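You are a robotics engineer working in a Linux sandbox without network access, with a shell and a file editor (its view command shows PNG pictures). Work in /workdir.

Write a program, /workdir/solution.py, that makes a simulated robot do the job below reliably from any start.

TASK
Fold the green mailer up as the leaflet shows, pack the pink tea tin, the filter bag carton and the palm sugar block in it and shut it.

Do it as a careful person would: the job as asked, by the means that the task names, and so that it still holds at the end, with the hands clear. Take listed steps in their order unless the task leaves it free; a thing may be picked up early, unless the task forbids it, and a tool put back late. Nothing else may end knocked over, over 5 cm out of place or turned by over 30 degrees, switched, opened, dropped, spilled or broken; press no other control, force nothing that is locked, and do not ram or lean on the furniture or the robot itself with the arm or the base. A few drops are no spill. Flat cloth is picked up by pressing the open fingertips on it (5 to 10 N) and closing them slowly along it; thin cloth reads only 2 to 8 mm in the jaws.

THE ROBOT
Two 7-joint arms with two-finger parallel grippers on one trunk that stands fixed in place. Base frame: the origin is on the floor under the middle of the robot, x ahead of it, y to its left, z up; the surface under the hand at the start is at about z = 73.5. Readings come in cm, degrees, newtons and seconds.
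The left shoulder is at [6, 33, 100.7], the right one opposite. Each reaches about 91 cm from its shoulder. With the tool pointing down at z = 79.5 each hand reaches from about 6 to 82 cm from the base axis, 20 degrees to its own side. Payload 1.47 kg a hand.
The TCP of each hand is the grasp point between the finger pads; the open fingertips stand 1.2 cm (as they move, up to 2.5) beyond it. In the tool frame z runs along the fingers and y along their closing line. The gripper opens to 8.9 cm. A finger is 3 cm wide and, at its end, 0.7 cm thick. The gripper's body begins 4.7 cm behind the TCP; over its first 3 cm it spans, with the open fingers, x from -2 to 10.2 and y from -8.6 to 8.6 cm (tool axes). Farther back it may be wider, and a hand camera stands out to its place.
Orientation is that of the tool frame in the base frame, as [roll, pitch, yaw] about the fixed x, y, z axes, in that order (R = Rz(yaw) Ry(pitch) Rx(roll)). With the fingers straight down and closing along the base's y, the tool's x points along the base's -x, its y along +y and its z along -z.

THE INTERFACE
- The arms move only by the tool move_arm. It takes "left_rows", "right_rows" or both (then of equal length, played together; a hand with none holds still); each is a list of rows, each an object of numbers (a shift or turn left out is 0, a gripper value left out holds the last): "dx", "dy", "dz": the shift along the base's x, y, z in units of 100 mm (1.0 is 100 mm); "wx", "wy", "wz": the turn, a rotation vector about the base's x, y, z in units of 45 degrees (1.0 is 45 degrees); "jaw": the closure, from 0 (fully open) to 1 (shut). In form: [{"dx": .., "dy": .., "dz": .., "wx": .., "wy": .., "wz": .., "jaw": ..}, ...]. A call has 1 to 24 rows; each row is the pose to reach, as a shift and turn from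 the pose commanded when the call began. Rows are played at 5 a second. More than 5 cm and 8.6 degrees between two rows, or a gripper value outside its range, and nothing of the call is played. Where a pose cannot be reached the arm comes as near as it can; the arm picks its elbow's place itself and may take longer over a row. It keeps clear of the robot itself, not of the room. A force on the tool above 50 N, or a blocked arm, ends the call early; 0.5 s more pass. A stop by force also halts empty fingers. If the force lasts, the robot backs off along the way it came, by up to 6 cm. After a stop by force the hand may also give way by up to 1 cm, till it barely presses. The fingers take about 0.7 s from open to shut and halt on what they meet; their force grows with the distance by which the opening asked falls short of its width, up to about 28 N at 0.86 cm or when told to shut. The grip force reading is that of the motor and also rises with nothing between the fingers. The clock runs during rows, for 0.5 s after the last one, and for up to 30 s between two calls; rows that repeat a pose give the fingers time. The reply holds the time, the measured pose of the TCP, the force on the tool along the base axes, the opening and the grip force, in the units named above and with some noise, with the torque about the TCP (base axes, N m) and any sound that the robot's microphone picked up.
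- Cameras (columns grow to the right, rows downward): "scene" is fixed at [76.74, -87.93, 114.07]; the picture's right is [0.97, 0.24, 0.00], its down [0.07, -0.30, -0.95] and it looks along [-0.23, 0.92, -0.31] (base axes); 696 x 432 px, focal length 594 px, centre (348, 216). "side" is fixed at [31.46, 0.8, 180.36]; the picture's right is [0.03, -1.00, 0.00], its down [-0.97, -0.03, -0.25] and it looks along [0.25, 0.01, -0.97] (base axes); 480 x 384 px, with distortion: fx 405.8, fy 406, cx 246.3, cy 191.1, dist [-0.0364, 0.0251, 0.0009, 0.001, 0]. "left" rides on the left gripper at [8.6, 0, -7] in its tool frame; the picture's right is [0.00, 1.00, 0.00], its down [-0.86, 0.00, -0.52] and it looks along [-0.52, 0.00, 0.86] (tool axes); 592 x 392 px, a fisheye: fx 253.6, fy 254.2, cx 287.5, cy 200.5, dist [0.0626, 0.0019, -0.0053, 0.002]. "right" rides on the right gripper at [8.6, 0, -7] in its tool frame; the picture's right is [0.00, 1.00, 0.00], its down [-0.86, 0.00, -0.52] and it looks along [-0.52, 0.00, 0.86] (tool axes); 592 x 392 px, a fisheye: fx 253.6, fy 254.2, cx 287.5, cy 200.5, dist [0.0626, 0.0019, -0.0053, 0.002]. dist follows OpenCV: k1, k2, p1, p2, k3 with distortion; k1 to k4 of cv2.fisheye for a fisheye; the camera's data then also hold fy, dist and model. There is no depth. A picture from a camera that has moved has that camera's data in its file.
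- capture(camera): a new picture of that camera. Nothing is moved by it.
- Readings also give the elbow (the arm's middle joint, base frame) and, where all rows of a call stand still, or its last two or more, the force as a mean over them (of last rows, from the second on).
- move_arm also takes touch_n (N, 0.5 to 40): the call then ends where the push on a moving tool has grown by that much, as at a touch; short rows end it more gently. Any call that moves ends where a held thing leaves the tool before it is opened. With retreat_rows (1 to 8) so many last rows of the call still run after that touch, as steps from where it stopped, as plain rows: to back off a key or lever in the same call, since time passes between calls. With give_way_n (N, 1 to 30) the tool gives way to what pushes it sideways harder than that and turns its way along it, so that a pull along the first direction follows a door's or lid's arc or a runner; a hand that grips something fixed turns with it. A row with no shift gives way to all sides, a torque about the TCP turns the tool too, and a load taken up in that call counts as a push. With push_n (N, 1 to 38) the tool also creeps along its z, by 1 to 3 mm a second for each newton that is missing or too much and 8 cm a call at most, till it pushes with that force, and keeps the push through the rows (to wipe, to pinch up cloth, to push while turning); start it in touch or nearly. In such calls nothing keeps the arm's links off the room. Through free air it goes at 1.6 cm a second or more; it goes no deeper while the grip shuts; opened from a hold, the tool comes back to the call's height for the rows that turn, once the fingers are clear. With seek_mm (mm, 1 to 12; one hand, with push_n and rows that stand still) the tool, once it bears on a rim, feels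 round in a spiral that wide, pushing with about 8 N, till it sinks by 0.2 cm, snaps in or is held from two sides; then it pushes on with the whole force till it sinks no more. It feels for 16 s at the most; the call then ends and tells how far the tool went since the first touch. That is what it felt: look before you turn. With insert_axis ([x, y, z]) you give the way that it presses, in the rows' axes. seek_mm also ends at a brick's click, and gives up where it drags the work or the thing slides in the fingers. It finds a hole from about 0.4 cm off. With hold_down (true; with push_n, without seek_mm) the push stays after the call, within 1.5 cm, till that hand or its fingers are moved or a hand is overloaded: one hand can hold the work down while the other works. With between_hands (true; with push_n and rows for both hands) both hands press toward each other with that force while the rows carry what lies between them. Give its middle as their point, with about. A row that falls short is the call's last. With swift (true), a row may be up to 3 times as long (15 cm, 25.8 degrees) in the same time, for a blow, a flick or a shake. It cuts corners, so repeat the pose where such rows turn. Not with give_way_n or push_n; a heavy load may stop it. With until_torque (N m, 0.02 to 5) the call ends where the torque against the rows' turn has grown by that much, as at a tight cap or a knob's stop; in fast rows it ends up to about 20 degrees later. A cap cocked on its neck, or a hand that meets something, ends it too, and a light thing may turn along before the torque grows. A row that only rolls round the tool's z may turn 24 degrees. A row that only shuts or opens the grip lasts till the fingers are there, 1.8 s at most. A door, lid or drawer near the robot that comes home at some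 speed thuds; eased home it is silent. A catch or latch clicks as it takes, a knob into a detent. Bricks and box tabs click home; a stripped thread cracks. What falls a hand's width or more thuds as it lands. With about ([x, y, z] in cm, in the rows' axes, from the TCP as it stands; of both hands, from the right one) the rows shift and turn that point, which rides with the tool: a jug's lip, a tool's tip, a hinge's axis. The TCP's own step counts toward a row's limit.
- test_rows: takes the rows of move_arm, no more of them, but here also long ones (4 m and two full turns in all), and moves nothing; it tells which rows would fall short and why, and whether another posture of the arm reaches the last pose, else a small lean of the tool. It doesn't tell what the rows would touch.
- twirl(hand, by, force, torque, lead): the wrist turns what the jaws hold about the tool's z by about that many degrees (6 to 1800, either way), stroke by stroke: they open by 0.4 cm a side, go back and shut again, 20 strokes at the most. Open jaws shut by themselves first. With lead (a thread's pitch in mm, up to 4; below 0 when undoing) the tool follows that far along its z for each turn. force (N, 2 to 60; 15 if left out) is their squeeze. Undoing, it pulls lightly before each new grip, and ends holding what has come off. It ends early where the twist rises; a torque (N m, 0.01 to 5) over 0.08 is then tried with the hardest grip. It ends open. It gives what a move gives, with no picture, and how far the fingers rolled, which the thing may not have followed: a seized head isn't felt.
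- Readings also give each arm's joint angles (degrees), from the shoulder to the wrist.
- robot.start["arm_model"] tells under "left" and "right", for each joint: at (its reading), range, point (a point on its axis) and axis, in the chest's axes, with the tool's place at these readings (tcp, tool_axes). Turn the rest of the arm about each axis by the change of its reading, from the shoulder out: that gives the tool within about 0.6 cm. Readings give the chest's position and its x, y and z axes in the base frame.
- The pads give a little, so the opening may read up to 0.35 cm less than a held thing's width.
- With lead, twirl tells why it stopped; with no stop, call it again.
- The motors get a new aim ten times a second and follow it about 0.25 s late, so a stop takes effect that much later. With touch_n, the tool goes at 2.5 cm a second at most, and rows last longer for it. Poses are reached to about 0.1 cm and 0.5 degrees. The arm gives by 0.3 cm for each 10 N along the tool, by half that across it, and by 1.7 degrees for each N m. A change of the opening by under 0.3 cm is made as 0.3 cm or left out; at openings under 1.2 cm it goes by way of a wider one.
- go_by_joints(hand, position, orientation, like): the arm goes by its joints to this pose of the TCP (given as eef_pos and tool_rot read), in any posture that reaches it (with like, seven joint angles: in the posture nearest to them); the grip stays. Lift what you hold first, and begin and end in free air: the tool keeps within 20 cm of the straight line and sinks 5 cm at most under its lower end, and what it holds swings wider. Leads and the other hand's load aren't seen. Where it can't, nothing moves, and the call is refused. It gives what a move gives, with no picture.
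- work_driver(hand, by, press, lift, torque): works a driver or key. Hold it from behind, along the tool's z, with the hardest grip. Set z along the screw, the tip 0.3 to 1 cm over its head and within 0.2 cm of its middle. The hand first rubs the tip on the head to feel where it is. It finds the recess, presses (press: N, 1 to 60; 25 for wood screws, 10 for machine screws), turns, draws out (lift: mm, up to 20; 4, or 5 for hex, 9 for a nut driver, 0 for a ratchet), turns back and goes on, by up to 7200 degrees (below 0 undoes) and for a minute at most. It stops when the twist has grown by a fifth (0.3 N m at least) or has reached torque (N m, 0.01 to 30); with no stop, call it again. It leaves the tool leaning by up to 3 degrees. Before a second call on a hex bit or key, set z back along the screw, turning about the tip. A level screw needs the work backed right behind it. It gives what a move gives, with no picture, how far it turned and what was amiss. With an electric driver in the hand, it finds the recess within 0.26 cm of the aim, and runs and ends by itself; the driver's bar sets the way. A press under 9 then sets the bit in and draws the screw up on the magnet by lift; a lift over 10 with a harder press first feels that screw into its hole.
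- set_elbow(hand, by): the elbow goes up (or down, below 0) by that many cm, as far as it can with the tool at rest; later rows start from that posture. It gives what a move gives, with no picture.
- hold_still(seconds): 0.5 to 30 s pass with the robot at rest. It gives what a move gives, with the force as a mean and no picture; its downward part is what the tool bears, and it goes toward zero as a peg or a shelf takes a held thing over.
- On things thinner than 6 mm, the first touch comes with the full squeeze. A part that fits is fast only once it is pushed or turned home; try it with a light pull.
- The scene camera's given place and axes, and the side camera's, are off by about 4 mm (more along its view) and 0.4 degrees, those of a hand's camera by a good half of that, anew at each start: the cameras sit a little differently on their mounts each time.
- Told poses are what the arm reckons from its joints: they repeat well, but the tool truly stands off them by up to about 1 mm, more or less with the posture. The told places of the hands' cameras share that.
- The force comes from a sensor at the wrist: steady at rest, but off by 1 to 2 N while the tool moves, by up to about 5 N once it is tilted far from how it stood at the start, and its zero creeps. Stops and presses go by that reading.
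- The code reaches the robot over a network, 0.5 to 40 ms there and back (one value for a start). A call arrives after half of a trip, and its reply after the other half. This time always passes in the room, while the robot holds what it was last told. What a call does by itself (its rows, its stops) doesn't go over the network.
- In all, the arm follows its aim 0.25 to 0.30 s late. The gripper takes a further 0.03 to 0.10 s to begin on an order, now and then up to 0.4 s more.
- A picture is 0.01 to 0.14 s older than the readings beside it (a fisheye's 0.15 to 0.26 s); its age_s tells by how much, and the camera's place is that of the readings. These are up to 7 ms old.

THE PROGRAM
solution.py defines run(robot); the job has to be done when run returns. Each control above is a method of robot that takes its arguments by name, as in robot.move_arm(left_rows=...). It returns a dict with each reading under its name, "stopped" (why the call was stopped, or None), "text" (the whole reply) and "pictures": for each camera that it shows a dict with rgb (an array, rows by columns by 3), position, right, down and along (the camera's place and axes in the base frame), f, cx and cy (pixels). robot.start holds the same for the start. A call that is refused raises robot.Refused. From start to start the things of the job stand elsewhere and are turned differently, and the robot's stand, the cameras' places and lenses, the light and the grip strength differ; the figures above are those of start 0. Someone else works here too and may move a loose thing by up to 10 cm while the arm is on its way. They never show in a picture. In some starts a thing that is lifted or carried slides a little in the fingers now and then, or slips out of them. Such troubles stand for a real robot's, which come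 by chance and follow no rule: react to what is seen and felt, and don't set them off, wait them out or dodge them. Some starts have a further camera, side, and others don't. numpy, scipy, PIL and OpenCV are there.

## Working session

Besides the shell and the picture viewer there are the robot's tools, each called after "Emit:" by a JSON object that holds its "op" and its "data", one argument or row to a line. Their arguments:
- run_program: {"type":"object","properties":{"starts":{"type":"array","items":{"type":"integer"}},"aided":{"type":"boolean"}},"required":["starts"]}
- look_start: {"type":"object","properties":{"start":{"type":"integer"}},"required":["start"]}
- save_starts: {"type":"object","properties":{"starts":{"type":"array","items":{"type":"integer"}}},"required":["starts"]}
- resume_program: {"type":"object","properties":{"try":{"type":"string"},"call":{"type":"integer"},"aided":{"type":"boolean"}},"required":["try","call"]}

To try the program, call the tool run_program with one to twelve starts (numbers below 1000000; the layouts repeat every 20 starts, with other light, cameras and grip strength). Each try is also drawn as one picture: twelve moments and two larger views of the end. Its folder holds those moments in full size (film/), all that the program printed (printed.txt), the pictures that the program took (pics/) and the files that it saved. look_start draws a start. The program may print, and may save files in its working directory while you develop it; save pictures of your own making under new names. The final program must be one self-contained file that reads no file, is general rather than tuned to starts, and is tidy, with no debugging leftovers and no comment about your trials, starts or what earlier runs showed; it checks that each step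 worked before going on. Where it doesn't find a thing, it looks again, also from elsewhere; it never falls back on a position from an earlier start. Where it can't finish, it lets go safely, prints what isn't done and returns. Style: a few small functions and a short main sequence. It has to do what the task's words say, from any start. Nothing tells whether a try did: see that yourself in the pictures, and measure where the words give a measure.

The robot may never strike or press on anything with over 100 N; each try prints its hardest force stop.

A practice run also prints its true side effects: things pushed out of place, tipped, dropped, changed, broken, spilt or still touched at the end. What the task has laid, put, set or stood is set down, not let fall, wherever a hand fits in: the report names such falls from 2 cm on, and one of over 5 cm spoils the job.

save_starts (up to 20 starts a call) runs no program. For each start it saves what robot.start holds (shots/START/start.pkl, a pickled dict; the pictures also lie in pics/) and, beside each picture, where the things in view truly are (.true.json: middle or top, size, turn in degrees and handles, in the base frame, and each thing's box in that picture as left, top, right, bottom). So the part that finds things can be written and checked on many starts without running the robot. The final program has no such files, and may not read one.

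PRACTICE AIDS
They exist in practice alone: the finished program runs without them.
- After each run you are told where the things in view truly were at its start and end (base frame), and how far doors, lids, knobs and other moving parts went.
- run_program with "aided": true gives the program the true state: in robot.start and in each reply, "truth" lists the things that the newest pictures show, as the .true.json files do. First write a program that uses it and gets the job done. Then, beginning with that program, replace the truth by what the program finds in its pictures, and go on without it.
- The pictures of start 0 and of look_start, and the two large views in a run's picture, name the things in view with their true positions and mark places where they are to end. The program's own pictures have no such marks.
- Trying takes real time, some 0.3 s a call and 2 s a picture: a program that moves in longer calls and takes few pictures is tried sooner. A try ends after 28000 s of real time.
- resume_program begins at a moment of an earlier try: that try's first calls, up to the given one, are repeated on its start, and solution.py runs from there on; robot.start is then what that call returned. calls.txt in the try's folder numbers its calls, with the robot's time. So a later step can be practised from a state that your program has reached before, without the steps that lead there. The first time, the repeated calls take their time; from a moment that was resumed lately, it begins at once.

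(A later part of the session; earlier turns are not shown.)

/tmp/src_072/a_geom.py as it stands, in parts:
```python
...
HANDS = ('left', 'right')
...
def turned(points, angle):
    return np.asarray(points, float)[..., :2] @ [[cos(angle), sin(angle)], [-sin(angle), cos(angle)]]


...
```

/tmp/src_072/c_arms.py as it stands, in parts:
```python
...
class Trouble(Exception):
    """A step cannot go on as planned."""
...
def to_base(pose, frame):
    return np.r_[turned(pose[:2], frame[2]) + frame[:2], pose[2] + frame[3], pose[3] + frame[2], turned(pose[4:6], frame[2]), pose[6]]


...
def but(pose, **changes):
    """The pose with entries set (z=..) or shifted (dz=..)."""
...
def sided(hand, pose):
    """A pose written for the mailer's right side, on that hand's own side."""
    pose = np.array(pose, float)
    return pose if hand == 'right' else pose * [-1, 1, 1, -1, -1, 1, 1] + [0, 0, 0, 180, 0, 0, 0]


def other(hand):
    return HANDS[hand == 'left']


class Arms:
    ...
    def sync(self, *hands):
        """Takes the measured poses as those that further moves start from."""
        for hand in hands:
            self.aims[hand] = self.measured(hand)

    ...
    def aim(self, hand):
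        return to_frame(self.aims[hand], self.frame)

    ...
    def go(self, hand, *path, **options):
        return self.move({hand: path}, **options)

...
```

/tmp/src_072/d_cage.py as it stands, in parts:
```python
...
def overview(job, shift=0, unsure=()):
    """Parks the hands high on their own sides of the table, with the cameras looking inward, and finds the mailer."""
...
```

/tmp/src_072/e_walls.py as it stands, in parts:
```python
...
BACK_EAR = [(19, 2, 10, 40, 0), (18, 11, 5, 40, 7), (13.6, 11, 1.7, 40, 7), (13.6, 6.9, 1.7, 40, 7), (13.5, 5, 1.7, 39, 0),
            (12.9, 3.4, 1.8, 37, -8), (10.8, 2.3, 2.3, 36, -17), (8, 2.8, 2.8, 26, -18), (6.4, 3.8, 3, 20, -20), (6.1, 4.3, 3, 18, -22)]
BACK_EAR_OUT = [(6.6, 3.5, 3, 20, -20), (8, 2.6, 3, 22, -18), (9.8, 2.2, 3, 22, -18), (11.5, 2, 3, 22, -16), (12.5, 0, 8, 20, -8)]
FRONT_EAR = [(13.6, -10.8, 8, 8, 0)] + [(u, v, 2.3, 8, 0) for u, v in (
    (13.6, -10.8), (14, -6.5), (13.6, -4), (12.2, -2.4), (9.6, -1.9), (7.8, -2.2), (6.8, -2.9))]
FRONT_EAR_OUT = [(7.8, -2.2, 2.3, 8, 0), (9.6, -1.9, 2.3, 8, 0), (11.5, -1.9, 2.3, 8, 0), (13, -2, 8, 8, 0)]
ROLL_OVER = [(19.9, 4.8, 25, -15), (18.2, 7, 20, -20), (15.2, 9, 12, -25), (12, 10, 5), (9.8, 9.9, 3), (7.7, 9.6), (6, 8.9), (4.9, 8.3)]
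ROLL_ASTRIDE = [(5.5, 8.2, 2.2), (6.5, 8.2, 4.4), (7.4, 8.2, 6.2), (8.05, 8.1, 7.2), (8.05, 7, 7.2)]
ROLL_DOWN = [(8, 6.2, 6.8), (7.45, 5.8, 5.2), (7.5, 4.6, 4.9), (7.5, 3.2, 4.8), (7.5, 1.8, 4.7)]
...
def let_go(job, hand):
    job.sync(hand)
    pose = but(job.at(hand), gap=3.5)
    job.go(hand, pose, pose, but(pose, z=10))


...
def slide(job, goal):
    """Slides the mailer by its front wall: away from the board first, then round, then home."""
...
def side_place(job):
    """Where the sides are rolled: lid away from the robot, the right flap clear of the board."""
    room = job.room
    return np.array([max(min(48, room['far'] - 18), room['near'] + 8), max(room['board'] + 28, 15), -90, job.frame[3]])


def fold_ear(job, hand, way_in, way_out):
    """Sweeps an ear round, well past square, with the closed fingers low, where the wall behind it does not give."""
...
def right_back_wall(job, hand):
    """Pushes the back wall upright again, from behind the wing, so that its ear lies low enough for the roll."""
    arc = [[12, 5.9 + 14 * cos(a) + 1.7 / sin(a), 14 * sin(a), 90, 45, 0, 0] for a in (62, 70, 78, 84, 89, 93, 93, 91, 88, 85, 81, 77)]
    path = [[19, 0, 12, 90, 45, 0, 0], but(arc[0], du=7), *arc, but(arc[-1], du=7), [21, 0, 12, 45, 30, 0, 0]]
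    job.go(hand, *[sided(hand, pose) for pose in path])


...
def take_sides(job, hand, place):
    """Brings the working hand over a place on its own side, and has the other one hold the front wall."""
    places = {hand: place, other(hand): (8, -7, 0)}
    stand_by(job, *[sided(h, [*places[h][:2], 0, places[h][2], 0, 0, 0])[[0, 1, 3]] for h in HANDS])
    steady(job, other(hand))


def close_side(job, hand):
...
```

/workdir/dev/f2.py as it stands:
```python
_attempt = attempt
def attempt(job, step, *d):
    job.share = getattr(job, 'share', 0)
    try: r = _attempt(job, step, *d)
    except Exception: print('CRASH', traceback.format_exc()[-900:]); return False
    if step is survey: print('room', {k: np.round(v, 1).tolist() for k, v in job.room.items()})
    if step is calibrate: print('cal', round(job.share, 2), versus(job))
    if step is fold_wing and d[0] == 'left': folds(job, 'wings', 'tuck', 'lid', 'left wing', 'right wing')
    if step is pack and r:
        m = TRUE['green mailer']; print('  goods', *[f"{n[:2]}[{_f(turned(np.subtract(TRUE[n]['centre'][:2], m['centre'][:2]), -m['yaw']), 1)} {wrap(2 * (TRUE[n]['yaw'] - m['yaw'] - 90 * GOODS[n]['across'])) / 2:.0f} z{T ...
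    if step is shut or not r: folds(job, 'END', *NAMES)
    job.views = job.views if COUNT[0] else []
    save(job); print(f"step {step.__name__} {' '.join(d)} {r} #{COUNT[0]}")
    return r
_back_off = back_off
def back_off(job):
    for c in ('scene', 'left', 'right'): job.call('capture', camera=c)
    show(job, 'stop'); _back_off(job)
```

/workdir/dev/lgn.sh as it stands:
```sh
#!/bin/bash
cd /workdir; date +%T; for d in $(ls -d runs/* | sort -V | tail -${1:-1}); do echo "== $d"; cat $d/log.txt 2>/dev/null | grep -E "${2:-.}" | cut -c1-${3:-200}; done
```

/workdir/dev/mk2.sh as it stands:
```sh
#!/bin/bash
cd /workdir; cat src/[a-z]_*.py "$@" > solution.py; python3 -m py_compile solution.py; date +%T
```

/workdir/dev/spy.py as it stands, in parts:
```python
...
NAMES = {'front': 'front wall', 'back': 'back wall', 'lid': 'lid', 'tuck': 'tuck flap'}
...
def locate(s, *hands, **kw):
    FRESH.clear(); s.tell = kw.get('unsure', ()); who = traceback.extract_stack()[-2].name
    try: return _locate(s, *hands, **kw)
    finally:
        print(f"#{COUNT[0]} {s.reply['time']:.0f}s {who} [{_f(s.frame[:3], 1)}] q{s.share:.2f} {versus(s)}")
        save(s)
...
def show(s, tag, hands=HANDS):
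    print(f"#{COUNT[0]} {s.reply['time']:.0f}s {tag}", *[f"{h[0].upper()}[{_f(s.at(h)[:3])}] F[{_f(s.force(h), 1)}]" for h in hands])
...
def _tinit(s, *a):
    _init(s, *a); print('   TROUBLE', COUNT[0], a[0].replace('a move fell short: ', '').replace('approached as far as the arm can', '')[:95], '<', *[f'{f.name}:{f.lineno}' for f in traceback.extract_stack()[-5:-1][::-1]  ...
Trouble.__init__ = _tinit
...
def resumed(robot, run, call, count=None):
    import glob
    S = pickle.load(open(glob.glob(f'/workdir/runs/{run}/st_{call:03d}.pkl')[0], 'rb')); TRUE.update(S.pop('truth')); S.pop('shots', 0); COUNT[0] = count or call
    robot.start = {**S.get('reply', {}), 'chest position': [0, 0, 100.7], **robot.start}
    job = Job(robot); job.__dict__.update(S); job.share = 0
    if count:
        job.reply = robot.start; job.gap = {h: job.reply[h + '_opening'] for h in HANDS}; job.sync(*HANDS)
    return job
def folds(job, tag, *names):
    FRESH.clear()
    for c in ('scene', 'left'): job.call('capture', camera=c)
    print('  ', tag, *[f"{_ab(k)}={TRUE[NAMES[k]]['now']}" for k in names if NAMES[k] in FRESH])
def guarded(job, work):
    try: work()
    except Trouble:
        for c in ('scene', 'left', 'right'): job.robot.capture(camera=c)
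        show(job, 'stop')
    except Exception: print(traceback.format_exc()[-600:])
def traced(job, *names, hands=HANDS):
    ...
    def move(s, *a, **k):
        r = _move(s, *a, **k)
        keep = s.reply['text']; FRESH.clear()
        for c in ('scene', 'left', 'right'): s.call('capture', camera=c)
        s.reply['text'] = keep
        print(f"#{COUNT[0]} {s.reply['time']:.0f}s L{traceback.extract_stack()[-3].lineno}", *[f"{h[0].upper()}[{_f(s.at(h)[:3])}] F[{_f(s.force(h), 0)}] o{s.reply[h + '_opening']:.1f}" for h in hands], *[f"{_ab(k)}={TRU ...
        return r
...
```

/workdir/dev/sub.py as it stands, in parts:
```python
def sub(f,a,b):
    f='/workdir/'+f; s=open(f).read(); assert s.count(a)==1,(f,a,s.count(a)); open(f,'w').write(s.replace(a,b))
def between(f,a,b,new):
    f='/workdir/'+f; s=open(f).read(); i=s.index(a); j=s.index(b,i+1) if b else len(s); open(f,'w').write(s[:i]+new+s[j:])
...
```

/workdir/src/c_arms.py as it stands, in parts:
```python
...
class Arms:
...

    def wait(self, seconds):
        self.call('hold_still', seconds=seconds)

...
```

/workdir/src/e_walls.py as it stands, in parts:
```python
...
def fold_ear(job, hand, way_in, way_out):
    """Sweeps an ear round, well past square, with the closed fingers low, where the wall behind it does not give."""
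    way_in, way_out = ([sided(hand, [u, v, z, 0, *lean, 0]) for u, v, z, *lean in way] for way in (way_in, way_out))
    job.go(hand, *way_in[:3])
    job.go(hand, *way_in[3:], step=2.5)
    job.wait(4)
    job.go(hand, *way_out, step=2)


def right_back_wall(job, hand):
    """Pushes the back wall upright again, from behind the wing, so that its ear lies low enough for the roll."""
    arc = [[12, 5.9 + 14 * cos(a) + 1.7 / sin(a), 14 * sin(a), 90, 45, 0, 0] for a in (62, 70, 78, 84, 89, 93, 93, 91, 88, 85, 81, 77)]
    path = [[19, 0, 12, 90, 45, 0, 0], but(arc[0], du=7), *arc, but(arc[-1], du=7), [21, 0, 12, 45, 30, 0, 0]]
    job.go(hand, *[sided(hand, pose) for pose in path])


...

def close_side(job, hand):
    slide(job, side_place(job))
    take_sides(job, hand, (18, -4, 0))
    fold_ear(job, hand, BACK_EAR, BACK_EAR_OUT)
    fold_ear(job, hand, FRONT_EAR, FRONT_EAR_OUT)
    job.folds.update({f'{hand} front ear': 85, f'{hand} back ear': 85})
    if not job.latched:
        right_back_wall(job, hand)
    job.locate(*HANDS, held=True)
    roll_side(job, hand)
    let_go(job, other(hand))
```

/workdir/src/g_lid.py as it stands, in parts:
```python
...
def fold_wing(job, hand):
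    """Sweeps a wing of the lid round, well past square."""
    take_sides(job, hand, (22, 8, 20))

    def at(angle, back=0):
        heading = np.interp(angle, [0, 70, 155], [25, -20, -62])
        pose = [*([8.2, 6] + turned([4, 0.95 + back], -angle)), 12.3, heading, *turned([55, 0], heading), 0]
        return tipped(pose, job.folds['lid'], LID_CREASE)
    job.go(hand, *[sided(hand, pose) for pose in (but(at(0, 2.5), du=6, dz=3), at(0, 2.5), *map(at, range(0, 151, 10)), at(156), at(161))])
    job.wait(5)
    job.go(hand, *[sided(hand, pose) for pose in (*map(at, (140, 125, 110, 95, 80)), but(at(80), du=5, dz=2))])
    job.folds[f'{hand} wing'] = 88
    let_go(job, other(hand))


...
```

```bash
cd /workdir && cat > dev/f3.py <<'E'
def run(robot):
    job = resumed(robot, '073_start69', 154, 160)
    hand = 'left'
    job.gap['left'] = 4.7; job.sync(*HANDS); show(job, 'begin')
    def at(u, z, lean_u=0, lean_v=-28, gap=0):
        return sided(hand, [u, 0, z, 90, lean_u, lean_v, gap])
    job.aims[hand] = to_base(at(7.5, 1.8, gap=4.7), job.frame)
    traced(job, 'back', 'left outer', 'left top', 'left inner', hands=['left'])
    def work():
        for gap in (4, 3.4, 2.8, 2.3, 2.0, 1.8, 1.5, 1.3, 0.9, 0):
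            job.go(hand, at(min(9.575 - gap / 2, 9), 2, gap=gap), step=0.06)
        job.go(hand, at(8.97, 1.8, gap=3), at(8.97, 1.8, gap=3))
        job.go(hand, but(at(8.97, 9.5, gap=3), v=-1), at(8.6, 9), at(8.6, 7.7))
        job.go(hand, at(8.6, 6.1), at(8.6, 6.1), step=0.2, touch_n=26)
    guarded(job, work)
E
dev/mk2.sh dev/spy.py dev/f3.py
```

```text
20:11:58
```

Emit:
{"op": "resume_program", "data": {
  "try": "073_start69",
  "call": 160,
  "aided": true
}}

```text
start 69: the program ran to its end; ended at 292 s after 56 calls; force stops 0; side effects: mailer front is still touched; mailer left roll is still touched; picture: runs/077_start69/film.png
truly, at the start (base frame, cm): green mailer middle [58.9, 20.8, 73.6], turned -62.0 degrees; pink tea tin middle [66.2, -11.4, 75.4], turned -179.0 degrees; green mailer inside top [59.2, 21.0, 73.8], turned -62.0 degrees; filter bag carton middle [65.8, -20.3, 75.3], turned 172.0 degrees; palm sugar block middle [65.4, -29.3, 75.3], turned -180.0 degrees; green mailer left front ear middle [45.5, 26.7, 73.6], turned to -0.0 degrees (shut 90.0, open 0.0); green mailer front wall middle [50.9, 16.5, 73.6], turned to 0.0 degrees (shut 90.0, open 0.0); order board middle [65.8, -20.3, 73.9], turned 177.0 degrees; green mailer left outer wall middle [52.9, 31.8, 73.6], turned to -0.0 degrees (shut 90.0, open 0.0); green mailer left wall top middle [51.3, 34.8, 73.6], turned to 0.0 degrees (shut 90.0, open 0.0); green mailer left inner wall middle [49.6, 37.8, 73.6], turned to 0.0 degrees (shut 90.0, open 0.0); green mailer right front ear middle [56.6, 6.3, 73.6], turned to -0.0 degrees (shut 90.0, open 0.0); green mailer left back ear middle [61.2, 35.2, 73.6], turned to 0.0 degrees (shut 90.0, open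 0.0); green mailer back wall middle [66.8, 25.1, 73.6], turned to -0.0 degrees (shut 90.0, open 0.0); green mailer right outer wall middle [64.8, 9.8, 73.6], turned to -0.0 degrees (shut 90.0, open 0.0); green mailer right inner wall middle [68.1, 3.7, 73.6], turned to 0.0 degrees (shut 90.0, open 0.0)
truly, at the end (base frame, cm): green mailer middle [50.6, 21.7, 73.7], turned -90.0 degrees; pink tea tin middle [66.2, -11.4, 75.4], turned -179.0 degrees; green mailer inside top [51.0, 21.7, 73.8], turned -90.0 degrees; filter bag carton middle [65.8, -20.3, 75.3], turned 172.0 degrees; palm sugar block middle [65.4, -29.3, 75.3], turned -180.0 degrees; green mailer left wall top middle [50.7, 30.7, 79.9], turned to 94.9 degrees (shut 90.0, open 0.0); green mailer front wall middle [44.7, 21.7, 76.8], turned to 89.7 degrees (shut 90.0, open 0.0); green mailer left inner wall middle [50.7, 30.4, 76.8], turned to 85.5 degrees (shut 90.0, open 0.0); green mailer left outer wall middle [50.7, 31.0, 76.8], turned to 89.6 degrees (shut 90.0, open 0.0); green mailer left front ear middle [47.4, 30.7, 76.7], turned to 89.5 degrees (shut 90.0, open 0.0); green mailer right front ear middle [43.9, 10.2, 76.8], turned to -17.4 degrees (shut 90.0, open 0.0); green mailer left back ear middle [54.0, 30.7, 76.8], turned to 89.5 degrees (shut 90.0, open 0.0); green mailer left lid wing middle [56.9, 32.2, 85.7], turned to 1.2 degrees (shut 90.0, open 0.0); green mailer right outer wall middle [50.6, 9.2, 73.8], turned to 0.5 degrees (shut 90.0, open 0.0); green mailer lid middle [56.9, 21.7, 85.7], turned to 0.5 degrees (shut 90.0, open 0.0); green mailer back wall middle [56.6, 21.7, 76.9], turned to 88.0 degrees (shut 90.0, open 0.0)
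truly, parts that move: green mailer left front ear turns from 90 (shut) to 0 (open) degrees: -0 at the start, -0 to 90 on the way, 89.5 at the end; green mailer front wall turns from 90 (shut) to 0 (open) degrees: 0 at the start, 0 to 90.5 on the way, 89.7 at the end; green mailer left outer wall turns from 90 (shut) to 0 (open) degrees: -0 at the start, -0 to 90.4 on the way, 89.6 at the end; green mailer left wall top turns from 90 (shut) to 0 (open) degrees: 0 at the start, -0.2 to 94.9 on the way, 94.9 at the end; green mailer left inner wall turns from 90 (shut) to 0 (open) degrees: 0 at the start, 0 to 109.4 on the way, 85.5 at the end; green mailer right front ear turns from 90 (shut) to 0 (open) degrees: -0 at the start, -17.5 to -0 on the way, -17.4 at the end; green mailer left back ear turns from 90 (shut) to 0 (open) degrees: 0 at the start, 0 to 91.2 on the way, 89.5 at the end; green mailer back wall turns from 90 (shut) to 0 (open) degrees: -0 at the start, -0 to 88 on the way, 88 at the end
```

```bash
cd /workdir && dev/lgn.sh 1
```

```text
20:13:05
== runs/077_start69
#160 267s begin L[-7.39,-0.04,1.90] F[1.4,0.2,0.4] R[3.97,-5.74,3.37] F[0.1,-0.8,0.7]
#164 270s L1258 L[-7.57,-0.02,2.03] F[-0,-0,-0] o3.8 back=84.6 LO=89.5 LT=91.4 LI=60.1
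#168 272s L1258 L[-7.86,0.01,2.03] F[-1,-0,0] o3.1 back=84.8 LO=89.8 LT=92.4 LI=64.6
#173 275s L1241 L[-8.18,-0.01,2.02] F[1,-1,2] o2.6 back=85.0 LO=89.2 LT=93.6 LI=68.9
#176 275s L1258 L[-8.18,-0.01,2.02] F[1,-1,2] o2.6 back=85.0 LO=89.2 LT=93.6 LI=68.9
#180 277s L1258 L[-8.37,-0.05,2.09] F[2,-0,1] o2.4 back=85.0 LO=89.0 LT=88.0 LI=76.8
#184 278s L1258 L[-8.46,-0.03,2.08] F[3,-1,3] o2.2 back=85.0 LO=89.0 LT=83.5 LI=83.4
#188 280s L1258 L[-8.53,-0.01,2.09] F[3,-1,3] o2.0 back=85.0 LO=89.0 LT=80.3 LI=88.1
#192 281s L1258 L[-8.71,-0.03,2.11] F[3,-1,4] o1.6 back=85.0 LO=89.3 LT=73.8 LI=98.4
#196 283s L1258 L[-8.82,-0.02,2.12] F[3,-2,4] o1.4 back=85.0 LO=89.6 LT=70.4 LI=104.8
#200 284s L1258 L[-9.01,-0.01,2.10] F[2,-2,4] o1.0 back=85.0 LO=90.0 LT=70.7 LI=109.4
#204 286s L1258 L[-9.00,-0.04,2.14] F[2,-1,2] o0.9 back=85.0 LO=90.0 LT=70.9 LI=109.2
#208 287s L1259 L[-9.01,-0.01,1.81] F[1,-1,0] o2.7 back=84.9 LO=89.7 LT=76.2 LI=103.0
#212 290s L1260 L[-8.58,-0.02,7.61] F[1,-1,0] o0.0 back=84.9 LO=89.7 LT=76.6 LI=102.6
   ! 213 move_arm heard: click, click
#216 292s L1261 L[-8.33,0.30,7.14] F[0,-3,6] o0.0 back=88.0 LO=89.6 LT=94.9 LI=85.5
```

```bash
cd /workdir && cat > dev/f3.py <<'E'
def run(robot):
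    job = resumed(robot, '073_start69' if robot.start['left_eef_pos'][1] > 27 else '073_start80', 154, 165)
    hand = 'left'
    job.gap['left'] = 0; job.sync(*HANDS); show(job, 'begin')
    def at(u, z, lean_u=0, lean_v=-28, gap=0):
        return sided(hand, [u, 0, z, 90, lean_u, lean_v, gap])
    traced(job, 'back', 'left outer', 'left top', 'left inner', hands=['left'])
    def work():
        for k in range(3):
            job.heard = ''
            job.go(hand, but(at(8.97, 9.5, gap=3), v=-1), at(8.97, 2, gap=3))
            job.go(hand, *[at(min(9.575 - gap / 2, 9), 2, gap=gap) for gap in (1.8, 1.3, 0)], step=0.06)
            job.go(hand, at(8.97, 1.8, gap=3), at(8.97, 1.8, gap=3))
            job.go(hand, but(at(8.97, 9.5, gap=3), v=-1), at(8.6, 9), at(8.6, 7.7))
            job.go(hand, at(8.6, 6.1), at(8.6, 6.1), step=0.2, touch_n=26)
            job.go(hand, but(at(9, 10), v=-3))
            if 'click' in job.heard: break
    guarded(job, work)
E
dev/mk2.sh dev/spy.py dev/f3.py
```

```text
20:13:31
```

Emit:
{"op": "resume_program", "data": {
  "try": "073_start69",
  "call": 165,
  "aided": true
}}

```text
start 69: the program ran to its end; ended at 301 s after 24 calls; force stops 0; side effects: mailer front is still touched; picture: runs/078_start69/film.png
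truly, at the start (base frame, cm): green mailer middle [58.9, 20.8, 73.6], turned -62.0 degrees; pink tea tin middle [66.2, -11.4, 75.4], turned -179.0 degrees; green mailer inside top [59.2, 21.0, 73.8], turned -62.0 degrees; filter bag carton middle [65.8, -20.3, 75.3], turned 172.0 degrees; palm sugar block middle [65.4, -29.3, 75.3], turned -180.0 degrees; green mailer left front ear middle [45.5, 26.7, 73.6], turned to -0.0 degrees (shut 90.0, open 0.0); green mailer front wall middle [50.9, 16.5, 73.6], turned to 0.0 degrees (shut 90.0, open 0.0); order board middle [65.8, -20.3, 73.9], turned 177.0 degrees; green mailer left outer wall middle [52.9, 31.8, 73.6], turned to -0.0 degrees (shut 90.0, open 0.0); green mailer left wall top middle [51.3, 34.8, 73.6], turned to 0.0 degrees (shut 90.0, open 0.0); green mailer left inner wall middle [49.6, 37.8, 73.6], turned to 0.0 degrees (shut 90.0, open 0.0); green mailer right front ear middle [56.6, 6.3, 73.6], turned to -0.0 degrees (shut 90.0, open 0.0); green mailer left back ear middle [61.2, 35.2, 73.6], turned to 0.0 degrees (shut 90.0, open 0.0); green mailer back wall middle [66.8, 25.1, 73.6], turned to -0.0 degrees (shut 90.0, open 0.0); green mailer right outer wall middle [64.8, 9.8, 73.6], turned to -0.0 degrees (shut 90.0, open 0.0); green mailer right inner wall middle [68.1, 3.7, 73.6], turned to 0.0 degrees (shut 90.0, open 0.0)
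truly, at the end (base frame, cm): green mailer middle [50.6, 21.8, 73.7], turned -90.0 degrees; pink tea tin middle [66.2, -11.4, 75.4], turned -179.0 degrees; green mailer inside top [51.0, 21.8, 73.8], turned -90.0 degrees; filter bag carton middle [65.8, -20.3, 75.3], turned 172.0 degrees; palm sugar block middle [65.4, -29.3, 75.3], turned -180.0 degrees; green mailer front wall middle [44.7, 21.7, 76.8], turned to 89.7 degrees (shut 90.0, open 0.0); green mailer right front ear middle [44.0, 10.2, 76.7], turned to -17.4 degrees (shut 90.0, open 0.0); green mailer left wall top middle [50.5, 30.8, 79.9], turned to 93.7 degrees (shut 90.0, open 0.0); green mailer left outer wall middle [50.5, 31.1, 76.8], turned to 89.6 degrees (shut 90.0, open 0.0); green mailer left inner wall middle [50.5, 30.4, 76.8], turned to 85.6 degrees (shut 90.0, open 0.0); green mailer left lid wing middle [56.8, 32.4, 85.8], turned to 1.2 degrees (shut 90.0, open 0.0); green mailer right outer wall middle [50.7, 9.3, 73.7], turned to 0.5 degrees (shut 90.0, open 0.0); green mailer left back ear middle [53.9, 30.8, 76.8], turned to 89.5 degrees (shut 90.0, open 0.0); green mailer back wall middle [56.6, 21.8, 76.8], turned to 87.9 degrees (shut 90.0, open 0.0); green mailer right wall top middle [50.7, 5.8, 73.7], turned to 0.2 degrees (shut 90.0, open 0.0); green mailer lid middle [56.9, 21.8, 85.7], turned to 0.5 degrees (shut 90.0, open 0.0)
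truly, parts that move: green mailer left front ear turns from 90 (shut) to 0 (open) degrees: -0 at the start, -0 to -0 on the way, -0 at the end; green mailer front wall turns from 90 (shut) to 0 (open) degrees: 0 at the start, 0 to 89.7 on the way, 89.7 at the end; green mailer left outer wall turns from 90 (shut) to 0 (open) degrees: -0 at the start, -0 to 90 on the way, 89.6 at the end; green mailer left wall top turns from 90 (shut) to 0 (open) degrees: 0 at the start, 0 to 94.8 on the way, 93.7 at the end; green mailer left inner wall turns from 90 (shut) to 0 (open) degrees: 0 at the start, 0 to 109.8 on the way, 85.6 at the end; green mailer right front ear turns from 90 (shut) to 0 (open) degrees: -0 at the start, -17.4 to -0 on the way, -17.4 at the end; green mailer left back ear turns from 90 (shut) to 0 (open) degrees: 0 at the start, 0 to 89.6 on the way, 89.5 at the end; green mailer back wall turns from 90 (shut) to 0 (open) degrees: -0 at the start, -0 to 87.9 on the way, 87.9 at the end
```

```bash
cd /workdir && dev/lgn.sh 1
```

```text
20:14:14
== runs/078_start69
#165 284s begin L[-9.14,-3.29,9.79] F[0.5,-0.5,0.1] R[4.01,-5.67,3.37] F[-0.2,0.0,-0.8]
#169 286s L1258 L[-8.90,0.07,2.07] F[1,-1,0] o2.7 back=84.4 LO=89.8 LT=69.5 LI=109.0
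#173 294s L1259 L[-9.03,-0.00,2.03] F[-0,-0,0] o1.0 back=84.3 LO=90.0 LT=70.3 LI=109.8
#177 296s L1260 L[-8.92,0.01,1.84] F[1,-1,0] o2.7 back=84.3 LO=89.8 LT=73.2 LI=105.9
#181 298s L1261 L[-8.61,0.03,7.75] F[1,-1,0] o0.0 back=84.2 LO=89.8 LT=73.9 LI=105.2
   ! 182 move_arm heard: click, click
#185 300s L1262 L[-8.48,0.08,7.14] F[3,-3,7] o0.0 back=87.9 LO=89.6 LT=94.8 LI=85.5
#189 301s L1263 L[-9.13,-3.10,9.84] F[1,-1,-0] o0.0 back=87.9 LO=89.6 LT=93.7 LI=85.6
```

```bash
cd /workdir && python3 - <<'E'
exec(open('dev/sub.py').read())
between(E,"def roll_side(job, hand):","def take_sides(",'''def on_side(hand, u, z, lean_u=0, lean_v=-28, gap=0):
    """A pose at the middle of a side wall, with the jaws across it and the wrist leaning away from the lid."""
    return sided(hand, [u, 0, z, 90, lean_u, lean_v, gap])


def roll_side(job, hand):
    """Gets under the side flap while the other hand tips the box, and rolls it over the ears."""
    at, side, held = functools.partial(on_side, hand), 1 if hand == 'right' else -1, job.aim(other(hand))
    u, z = turned([held[0] + 9.3 * side, held[2]], 7.5 * side)
    job.move({hand: [at(25.5, 7, 30, -10), at(25, 1.3, 30, -10)], other(hand): [held, but(held, u=u - 9.3 * side, z=z, dlean_u=-7.5 * side)]})
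    job.go(hand, at(21.7, 1.4, 30, -10), step=1.5)
    job.move({hand: [at(21.1, 2.6, 30, -10)], other(hand): [held]}, turn=3)
    job.go(hand, *[at(*point) for point in ROLL_OVER], step=1.5)
    job.go(hand, *[at(u, z, gap=gap) for u, z, gap in ROLL_ASTRIDE], step=0.6)
    job.folds.update({f'{hand} outer': 90, f'{hand} top': 70, f'{hand} inner': 109})
    if not job.go(hand, *[at(u, z, gap=gap) for u, z, gap in ROLL_DOWN], step=0.7, touch_n=25):
        raise Trouble('the inner wall does not go down')


def latch_side(job, hand):
    """Pinches the rolled wall so that its tabs find their slots, and presses on its top until they click home."""
    at, job.heard = functools.partial(on_side, hand), ''
    for gaps in [(4, 3.4, 2.8, 2.3, 1.8, 1.3, 0)] + 3 * [(2.8, 1.8, 1.3, 0)]:
        pinch = [at(min(9.575 - gap / 2, 9), 2, gap=gap) for gap in gaps]
        if job.aim(hand)[2] > 9:
            job.go(hand, but(at(8.97, 9.5, gap=3), v=-1), at(8.97, 2, gap=3))
        job.go(hand, *pinch, step=0.06)
        job.go(hand, at(8.97, 1.8, gap=3), at(8.97, 1.8, gap=3), but(at(8.97, 9.5, gap=3), v=-1), at(8.6, 9), at(8.6, 7.7))
        job.go(hand, at(8.6, 6.1), at(8.6, 6.1), step=0.2, touch_n=26)
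        job.go(hand, but(at(9, 10), v=-3))
        if 'click' in job.heard:
            return
    raise Trouble(f'the tabs of the {hand} wall did not click home')


''')
E
cat dev/sub.py; grep -n "functools" src/*
```

```text
def sub(f,a,b):
    f='/workdir/'+f; s=open(f).read(); assert s.count(a)==1,(f,a,s.count(a)); open(f,'w').write(s.replace(a,b))
def between(f,a,b,new):
    f='/workdir/'+f; s=open(f).read(); i=s.index(a); j=s.index(b,i+1) if b else len(s); open(f,'w').write(s[:i]+new+s[j:])
A,B,C,D,E,F,G,H=['src/'+n+'.py' for n in 'a_geom b_see c_arms d_cage e_walls f_pack g_lid h_main'.split()]
src/e_walls.py:195:    at, side, held = functools.partial(on_side, hand), 1 if hand == 'right' else -1, job.aim(other(hand))
src/e_walls.py:209:    at, job.heard = functools.partial(on_side, hand), ''
```

```bash
cd /workdir && python3 - <<'E'
exec(open('dev/sub.py').read())
between(E,"def on_side(","def take_sides(",'''def on_side(u, z, lean_u=0, lean_v=-28, gap=0):
    """A pose at the middle of the right side wall, with the jaws across it and the wrist leaning away from the lid."""
    return np.array([u, 0, z, 90, lean_u, lean_v, gap])


def roll_side(job, hand):
    """Gets under the side flap while the other hand tips the box, and rolls it over the ears."""
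    side, held = 1 if hand == 'right' else -1, job.aim(other(hand))
    u, z = turned([held[0] + 9.3 * side, held[2]], 7.5 * side)
    over, beside, below, lifting = (sided(hand, on_side(*point, 30, -10)) for point in ((25.5, 7), (25, 1.3), (21.7, 1.4), (21.1, 2.6)))
    job.move({hand: [over, beside], other(hand): [held, but(held, u=u - 9.3 * side, z=z, dlean_u=-7.5 * side)]})
    job.go(hand, below, step=1.5)
    job.move({hand: [lifting], other(hand): [held]}, turn=3)
    job.work(hand, *[on_side(*point) for point in ROLL_OVER], step=1.5)
    job.work(hand, *[on_side(u, z, gap=gap) for u, z, gap in ROLL_ASTRIDE], step=0.6)
    job.folds.update({f'{hand} outer': 90, f'{hand} top': 70, f'{hand} inner': 109})
    if not job.work(hand, *[on_side(u, z, gap=gap) for u, z, gap in ROLL_DOWN], step=0.7, touch_n=25):
        raise Trouble('the inner wall does not go down')


def latch_side(job, hand):
    """Pinches the rolled wall so that its tabs find their slots, and presses on its top until they click home."""
    job.heard, free = '', on_side(8.97, 1.8, gap=3)
    job.work(hand, *[on_side(min(9.575 - gap / 2, 9), 2, gap=gap) for gap in (4, 3.4, 2.8, 2.3, 1.8, 1.3, 0)], step=0.06)
    job.work(hand, free, free, but(free, v=-1, z=9.5), on_side(8.6, 9), on_side(8.6, 7.7))
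    job.work(hand, on_side(8.6, 6.1), on_side(8.6, 6.1), step=0.2, touch_n=26)
    job.work(hand, but(on_side(9, 10), v=-3))
    if 'click' not in job.heard:
        raise Trouble(f'the tabs of the {hand} wall did not click home')
    job.latched.update(dict.fromkeys(['front', 'back', *(f'{hand} {name}' for name in ('front ear', 'back ear', 'outer', 'top', 'inner'))], 90))


''')
between(E,"def close_side(job, hand):",None,'''def close_side(job, hand):
    slide(job, side_place(job))
    take_sides(job, hand, (18, -4, 0))
    if f'{hand} outer' not in job.folds:
        fold_ear(job, hand, BACK_EAR, BACK_EAR_OUT)
        fold_ear(job, hand, FRONT_EAR, FRONT_EAR_OUT)
        job.folds.update({f'{hand} front ear': 85, f'{hand} back ear': 85})
        if not job.latched:
            right_back_wall(job, hand)
        job.locate(*HANDS, held=True)
    roll_side(job, hand)
    latch_side(job, hand)
    let_go(job, other(hand))


''')
sub(C,'''    def wait(self, seconds):''','''    def work(self, hand, *path, **options):
        """Plays a path that is written for the mailer's right side, on the hand's own side."""
        return self.go(hand, *[sided(hand, pose) for pose in path], **options)

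    def wait(self, seconds):''')
sub(E,'''    way_in, way_out = ([sided(hand, [u, v, z, 0, *lean, 0]) for u, v, z, *lean in way] for way in (way_in, way_out))
    job.go(hand, *way_in[:3])
    job.go(hand, *way_in[3:], step=2.5)
    job.wait(4)
    job.go(hand, *way_out, step=2)''','''    way_in, way_out = ([[u, v, z, 0, *lean, 0] for u, v, z, *lean in way] for way in (way_in, way_out))
    job.work(hand, *way_in[:3])
    job.work(hand, *way_in[3:], step=2.5)
    job.wait(4)
    job.work(hand, *way_out, step=2)''')
sub(E,'''    path = [[19, 0, 12, 90, 45, 0, 0], but(arc[0], du=7), *arc, but(arc[-1], du=7), [21, 0, 12, 45, 30, 0, 0]]
    job.go(hand, *[sided(hand, pose) for pose in path])''','''    job.work(hand, [19, 0, 12, 90, 45, 0, 0], but(arc[0], du=7), *arc, but(arc[-1], du=7), [21, 0, 12, 45, 30, 0, 0])''')
sub(G,"job.go(hand, *[sided(hand, pose) for pose in (but(at(0, 2.5), du=6, dz=3), at(0, 2.5), *map(at, range(0, 151, 10)), at(156), at(161))])","job.work(hand, but(at(0, 2.5), du=6, dz=3), at(0, 2.5), *map(at, range(0, 151, 10)), at(156), at(161))")
sub(G,"job.go(hand, *[sided(hand, pose) for pose in (*map(at, (140, 125, 110, 95, 80)), but(at(80), du=5, dz=2))])","job.work(hand, *map(at, (140, 125, 110, 95, 80)), but(at(80), du=5, dz=2))")
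E
sed -i "s/if f.name not in ('move', 'go', 'locate', 'attempt', 'run')/if f.name not in ('move', 'go', 'work', 'locate', 'attempt', 'run')/" dev/spy.py
cat > dev/f3.py <<'E'
def run(robot):
    job = resumed(robot, '073_start69' if robot.start['left_eef_pos'][1] > 27 else '073_start80', 154, 165)
    job.gap['left'] = 0; job.gap['right'] = 0; job.sync(*HANDS); show(job, 'begin')
    job.folds.update({'left outer': 90, 'left top': 70, 'left inner': 109})
    back_off(job); overview(job)
    attempt(job, close_side, 'left'); folds(job, 'END', *NAMES)
E
dev/mk2.sh dev/spy.py dev/f2.py dev/f3.py
```

```text
20:15:22
```

Emit:
{"op": "resume_program", "data": {
  "try": "073_start80",
  "call": 165,
  "aided": true
}}

```text
start 80: the program ran to its end; ended at 349 s after 33 calls; force stops 0; side effects: none; picture: runs/079_start80/film.png
truly, at the start (base frame, cm): green mailer middle [50.1, 0.3, 73.6], turned 23.0 degrees; pink tea tin middle [73.7, -24.1, 75.4], turned 98.0 degrees; green mailer inside top [50.0, 0.7, 73.8], turned 23.0 degrees; filter bag carton middle [64.8, -24.8, 75.3], turned 89.0 degrees; palm sugar block middle [55.8, -25.4, 75.3], turned 97.0 degrees; green mailer back wall middle [46.6, 8.7, 73.6], turned to -0.0 degrees (shut 90.0, open 0.0); green mailer left back ear middle [35.9, 4.0, 73.6], turned to 0.0 degrees (shut 90.0, open 0.0); green mailer lid middle [43.1, 16.9, 73.6], turned to -0.0 degrees (shut 90.0, open 0.0); green mailer left outer wall middle [38.6, -4.5, 73.6], turned to -0.0 degrees (shut 90.0, open 0.0); green mailer right back ear middle [57.3, 13.1, 73.6], turned to 0.0 degrees (shut 90.0, open 0.0); green mailer left lid wing middle [33.4, 12.8, 73.6], turned to 0.0 degrees (shut 90.0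, open 0.0); green mailer left wall top middle [35.4, -5.9, 73.6], turned to -0.0 degrees (shut 90.0, open 0.0); green mailer front wall middle [53.6, -8.0, 73.6], turned to 0.0 degrees (shut 90.0, open 0.0); green mailer right outer wall middle [61.6, 5.2, 73.6], turned to -0.0 degrees (shut 90.0, open 0.0); green mailer right lid wing middle [52.8, 21.0, 73.6], turned to 0.0 degrees (shut 90.0, open 0.0); green mailer left front ear middle [42.9, -12.4, 73.6], turned to -0.0 degrees (shut 90.0, open 0.0)
truly, at the end (base frame, cm): green mailer middle [47.4, 15.1, 73.6], turned -90.0 degrees; pink tea tin middle [73.7, -24.1, 75.4], turned 98.0 degrees; green mailer inside top [47.8, 15.1, 73.8], turned -90.0 degrees; filter bag carton middle [64.8, -24.8, 75.3], turned 89.0 degrees; palm sugar block middle [55.8, -25.4, 75.3], turned 97.0 degrees; green mailer left wall top middle [47.5, 24.1, 79.9], turned to 93.0 degrees (shut 90.0, open 0.0); green mailer left front ear middle [44.2, 24.1, 76.7], turned to 89.5 degrees (shut 90.0, open 0.0); green mailer left outer wall middle [47.5, 24.4, 76.8], turned to 89.6 degrees (shut 90.0, open 0.0); green mailer left inner wall middle [47.5, 23.7, 76.8], turned to 86.3 degrees (shut 90.0, open 0.0); green mailer front wall middle [41.5, 15.1, 76.8], turned to 89.7 degrees (shut 90.0, open 0.0); green mailer left lid wing middle [53.7, 25.6, 85.8], turned to 0.8 degrees (shut 90.0, open 0.0); green mailer right front ear middle [40.5, 3.7, 76.7], turned to -23.3 degrees (shut 90.0, open 0.0); green mailer left back ear middle [50.8, 24.1, 76.8], turned to 89.5 degrees (shut 90.0, open 0.0); green mailer lid middle [53.7, 15.1, 85.7], turned to 0.3 degrees (shut 90.0, open 0.0); green mailer right lid wing middle [53.7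, 4.5, 85.8], turned to 0.0 degrees (shut 90.0, open 0.0); green mailer right outer wall middle [47.4, 2.6, 73.7], turned to 0.7 degrees (shut 90.0, open 0.0)
truly, parts that move: green mailer back wall turns from 90 (shut) to 0 (open) degrees: -0 at the start, -0 to 150.8 on the way, 88 at the end; green mailer left back ear turns from 90 (shut) to 0 (open) degrees: 0 at the start, -37.9 to 151.5 on the way, 89.5 at the end; green mailer lid turns from 90 (shut) to 0 (open) degrees: -0 at the start, -0 to 11.1 on the way, 0.3 at the end; green mailer left outer wall turns from 90 (shut) to 0 (open) degrees: -0 at the start, -0.6 to 90.4 on the way, 89.6 at the end; green mailer right back ear turns from 90 (shut) to 0 (open) degrees: 0 at the start, -37.9 to 0 on the way, -16.4 at the end; green mailer left lid wing turns from 90 (shut) to 0 (open) degrees: 0 at the start, 0 to 0.9 on the way, 0.8 at the end; green mailer left wall top turns from 90 (shut) to 0 (open) degrees: -0 at the start, -0.4 to 97.2 on the way, 93 at the end; green mailer front wall turns from 90 (shut) to 0 (open) degrees: 0 at the start, 0 to 152 on the way, 89.7 at the end
```

```bash
cd /workdir && dev/lgn.sh 1; grep -nE "^#(39[0-9]|4[0-9][0-9]|5[0-9][0-9]) |step (shut|fold|crease)|wings|goods" runs/073_start76/log.txt | cut -c1-200
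```

```text
20:18:39
== runs/079_start80
#165 296s begin L[-8.95,-3.05,10.03] F[0.1,0.6,0.9] R[3.95,-5.67,3.22] F[-1.1,0.5,1.3]
#168 296s stop L[-8.95,-3.05,10.03] F[0.1,0.6,0.9] R[3.95,-5.67,3.22] F[-1.1,0.5,1.3]
#174 305s overview [47.6,15.1,-89.8] q0.96 err[0.04,-0.04 0.2] LBE=83/89.6
#178 309s stand_by [47.6,15.0,-89.8] q0.82 err[0.10,0.00 0.2] LBE=83/89.6
#181 313s confirm [47.6,15.0,-90.0] q0.86 err[0.12,-0.05 -0.0] LFE=84/89.6 RBE=-22/-15.5
#184 315s steady [47.2,15.0,-90.4] q0.76 err[0.10,-0.06 -0.4]
   ! 194 move_arm heard: click, click
step close_side left True #196
   END front=89.7 lid=0.3 LFE=89.5 LBE=89.5 LW=0.8 LO=89.6 LT=93.0 LI=86.3 RFE=-23.3 RW=0.0 RO=0.7
63:  goods pa[-5.9,0.4 1 z0.3]
73:  goods pa[-6.2,0.3 0 z0.3] pi[1.2,3.0 1 z0.3]
83:  goods pa[-6.2,0.2 0 z0.3] pi[1.2,2.9 1 z0.3] fi[1.5,-2.2 1 z0.3]
88:step crease_tuck  True #358
92:step fold_wing right True #374
96:   wings tuck=60.3 lid=-8.0 LW=86.2 RW=87.6
97:step fold_wing left True #392
98:#397 675s stand_by [47.9,19.1,-89.6] q0.86 err[-0.01,-0.03 0.4] lid=-8/-8.0
99:#400 677s confirm [47.9,19.0,-90.8] q0.87 err[0.06,-0.03 -0.8]
100:#404 680s shut [47.9,19.1,-91.0] q0.83 err[-0.05,-0.04 -1.0]
101:#416 706s stand_by [47.7,19.1,-90.2] q0.91 err[0.06,-0.25 -0.2] lid=81/78.2
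104:#419 706s stop L[-14.07,-2.71,27.99] F[0.4,0.1,-0.3] R[13.92,-3.05,27.93] F[0.4,-0.3,-0.1]
105:#424 713s overview [47.8,19.2,-89.7] q0.96 err[-0.03,-0.18 0.3] lid=81/78.2 tuck=89/99.3
106:#428 717s stand_by [47.9,19.2,-90.1] q0.97 err[0.00,-0.11 -0.1] lid=81/78.2
107:#431 721s confirm [47.8,19.3,-90.2] q0.97 err[-0.10,-0.18 -0.2] tuck=87/99.3
108:#435 724s shut [47.8,19.4,-90.4] q0.95 err[-0.16,-0.16 -0.4] tuck=87/99.3
109:#447 751s stand_by [47.9,19.3,-89.9] q0.92 err[0.00,-0.10 0.1] lid=81/78.3 tuck=92/99.2
112:#450 751s stop L[-14.07,-2.95,28.05] F[0.5,0.1,-0.5] R[13.88,-3.11,27.97] F[0.4,-0.7,0.3]
113:#455 756s overview [48.0,19.4,-89.9] q0.94 err[-0.11,0.01 0.1] lid=92/78.3 tuck=88/99.2
114:#459 761s stand_by [47.9,19.3,-89.9] q0.97 err[0.03,-0.07 0.1] lid=81/78.3
115:#462 764s confirm [47.9,19.4,-90.0] q0.96 err[-0.08,-0.10 0.0] tuck=87/99.2
116:#466 767s shut [47.9,19.4,-90.1] q0.95 err[-0.13,-0.09 -0.1] tuck=87/99.2
117:#478 793s stand_by [47.8,19.3,-89.9] q0.90 err[0.04,-0.26 0.1] lid=82/78.2
120:#481 793s stop L[-14.22,-2.88,28.02] F[0.3,0.2,-0.2] R[13.83,-2.94,27.94] F[0.7,-0.7,0.3]
121:#486 798s overview [48.0,19.2,-89.9] q0.97 err[0.11,-0.15 0.1] lid=83/78.2
122:#490 803s stand_by [48.0,19.4,-89.6] q0.95 err[-0.10,-0.13 0.4] lid=81/78.2
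123:#493 805s confirm [47.9,19.5,-89.8] q0.92 err[-0.25,-0.23 0.2] tuck=87/99.3
124:#497 808s shut [47.9,19.5,-89.9] q0.94 err[-0.12,-0.20 0.1] tuck=87/99.3
125:#509 835s stand_by [47.9,19.3,-89.5] q0.89 err[0.09,-0.20 0.5] lid=82/78.3
128:#512 835s stop L[-14.15,-2.88,28.01] F[0.5,-0.0,-0.3] R[13.75,-3.09,27.98] F[0.6,-0.2,-0.2]
129:#517 840s overview [47.9,19.4,-89.5] q0.96 err[0.00,-0.19 0.5] lid=81/78.3 tuck=88/99.2
130:#521 845s stand_by [48.0,19.4,-89.5] q0.96 err[-0.05,-0.08 0.5] lid=81/78.3
131:#524 848s confirm [48.0,19.5,-89.7] q0.97 err[-0.14,-0.15 0.3] tuck=87/99.2
132:#528 851s shut [47.9,19.6,-89.9] q0.95 err[-0.22,-0.16 0.1] tuck=87/99.2
133:#540 878s stand_by [48.0,19.5,-89.5] q0.89 err[0.03,-0.10 0.5] lid=90/78.2
135:step shut  True #542
```

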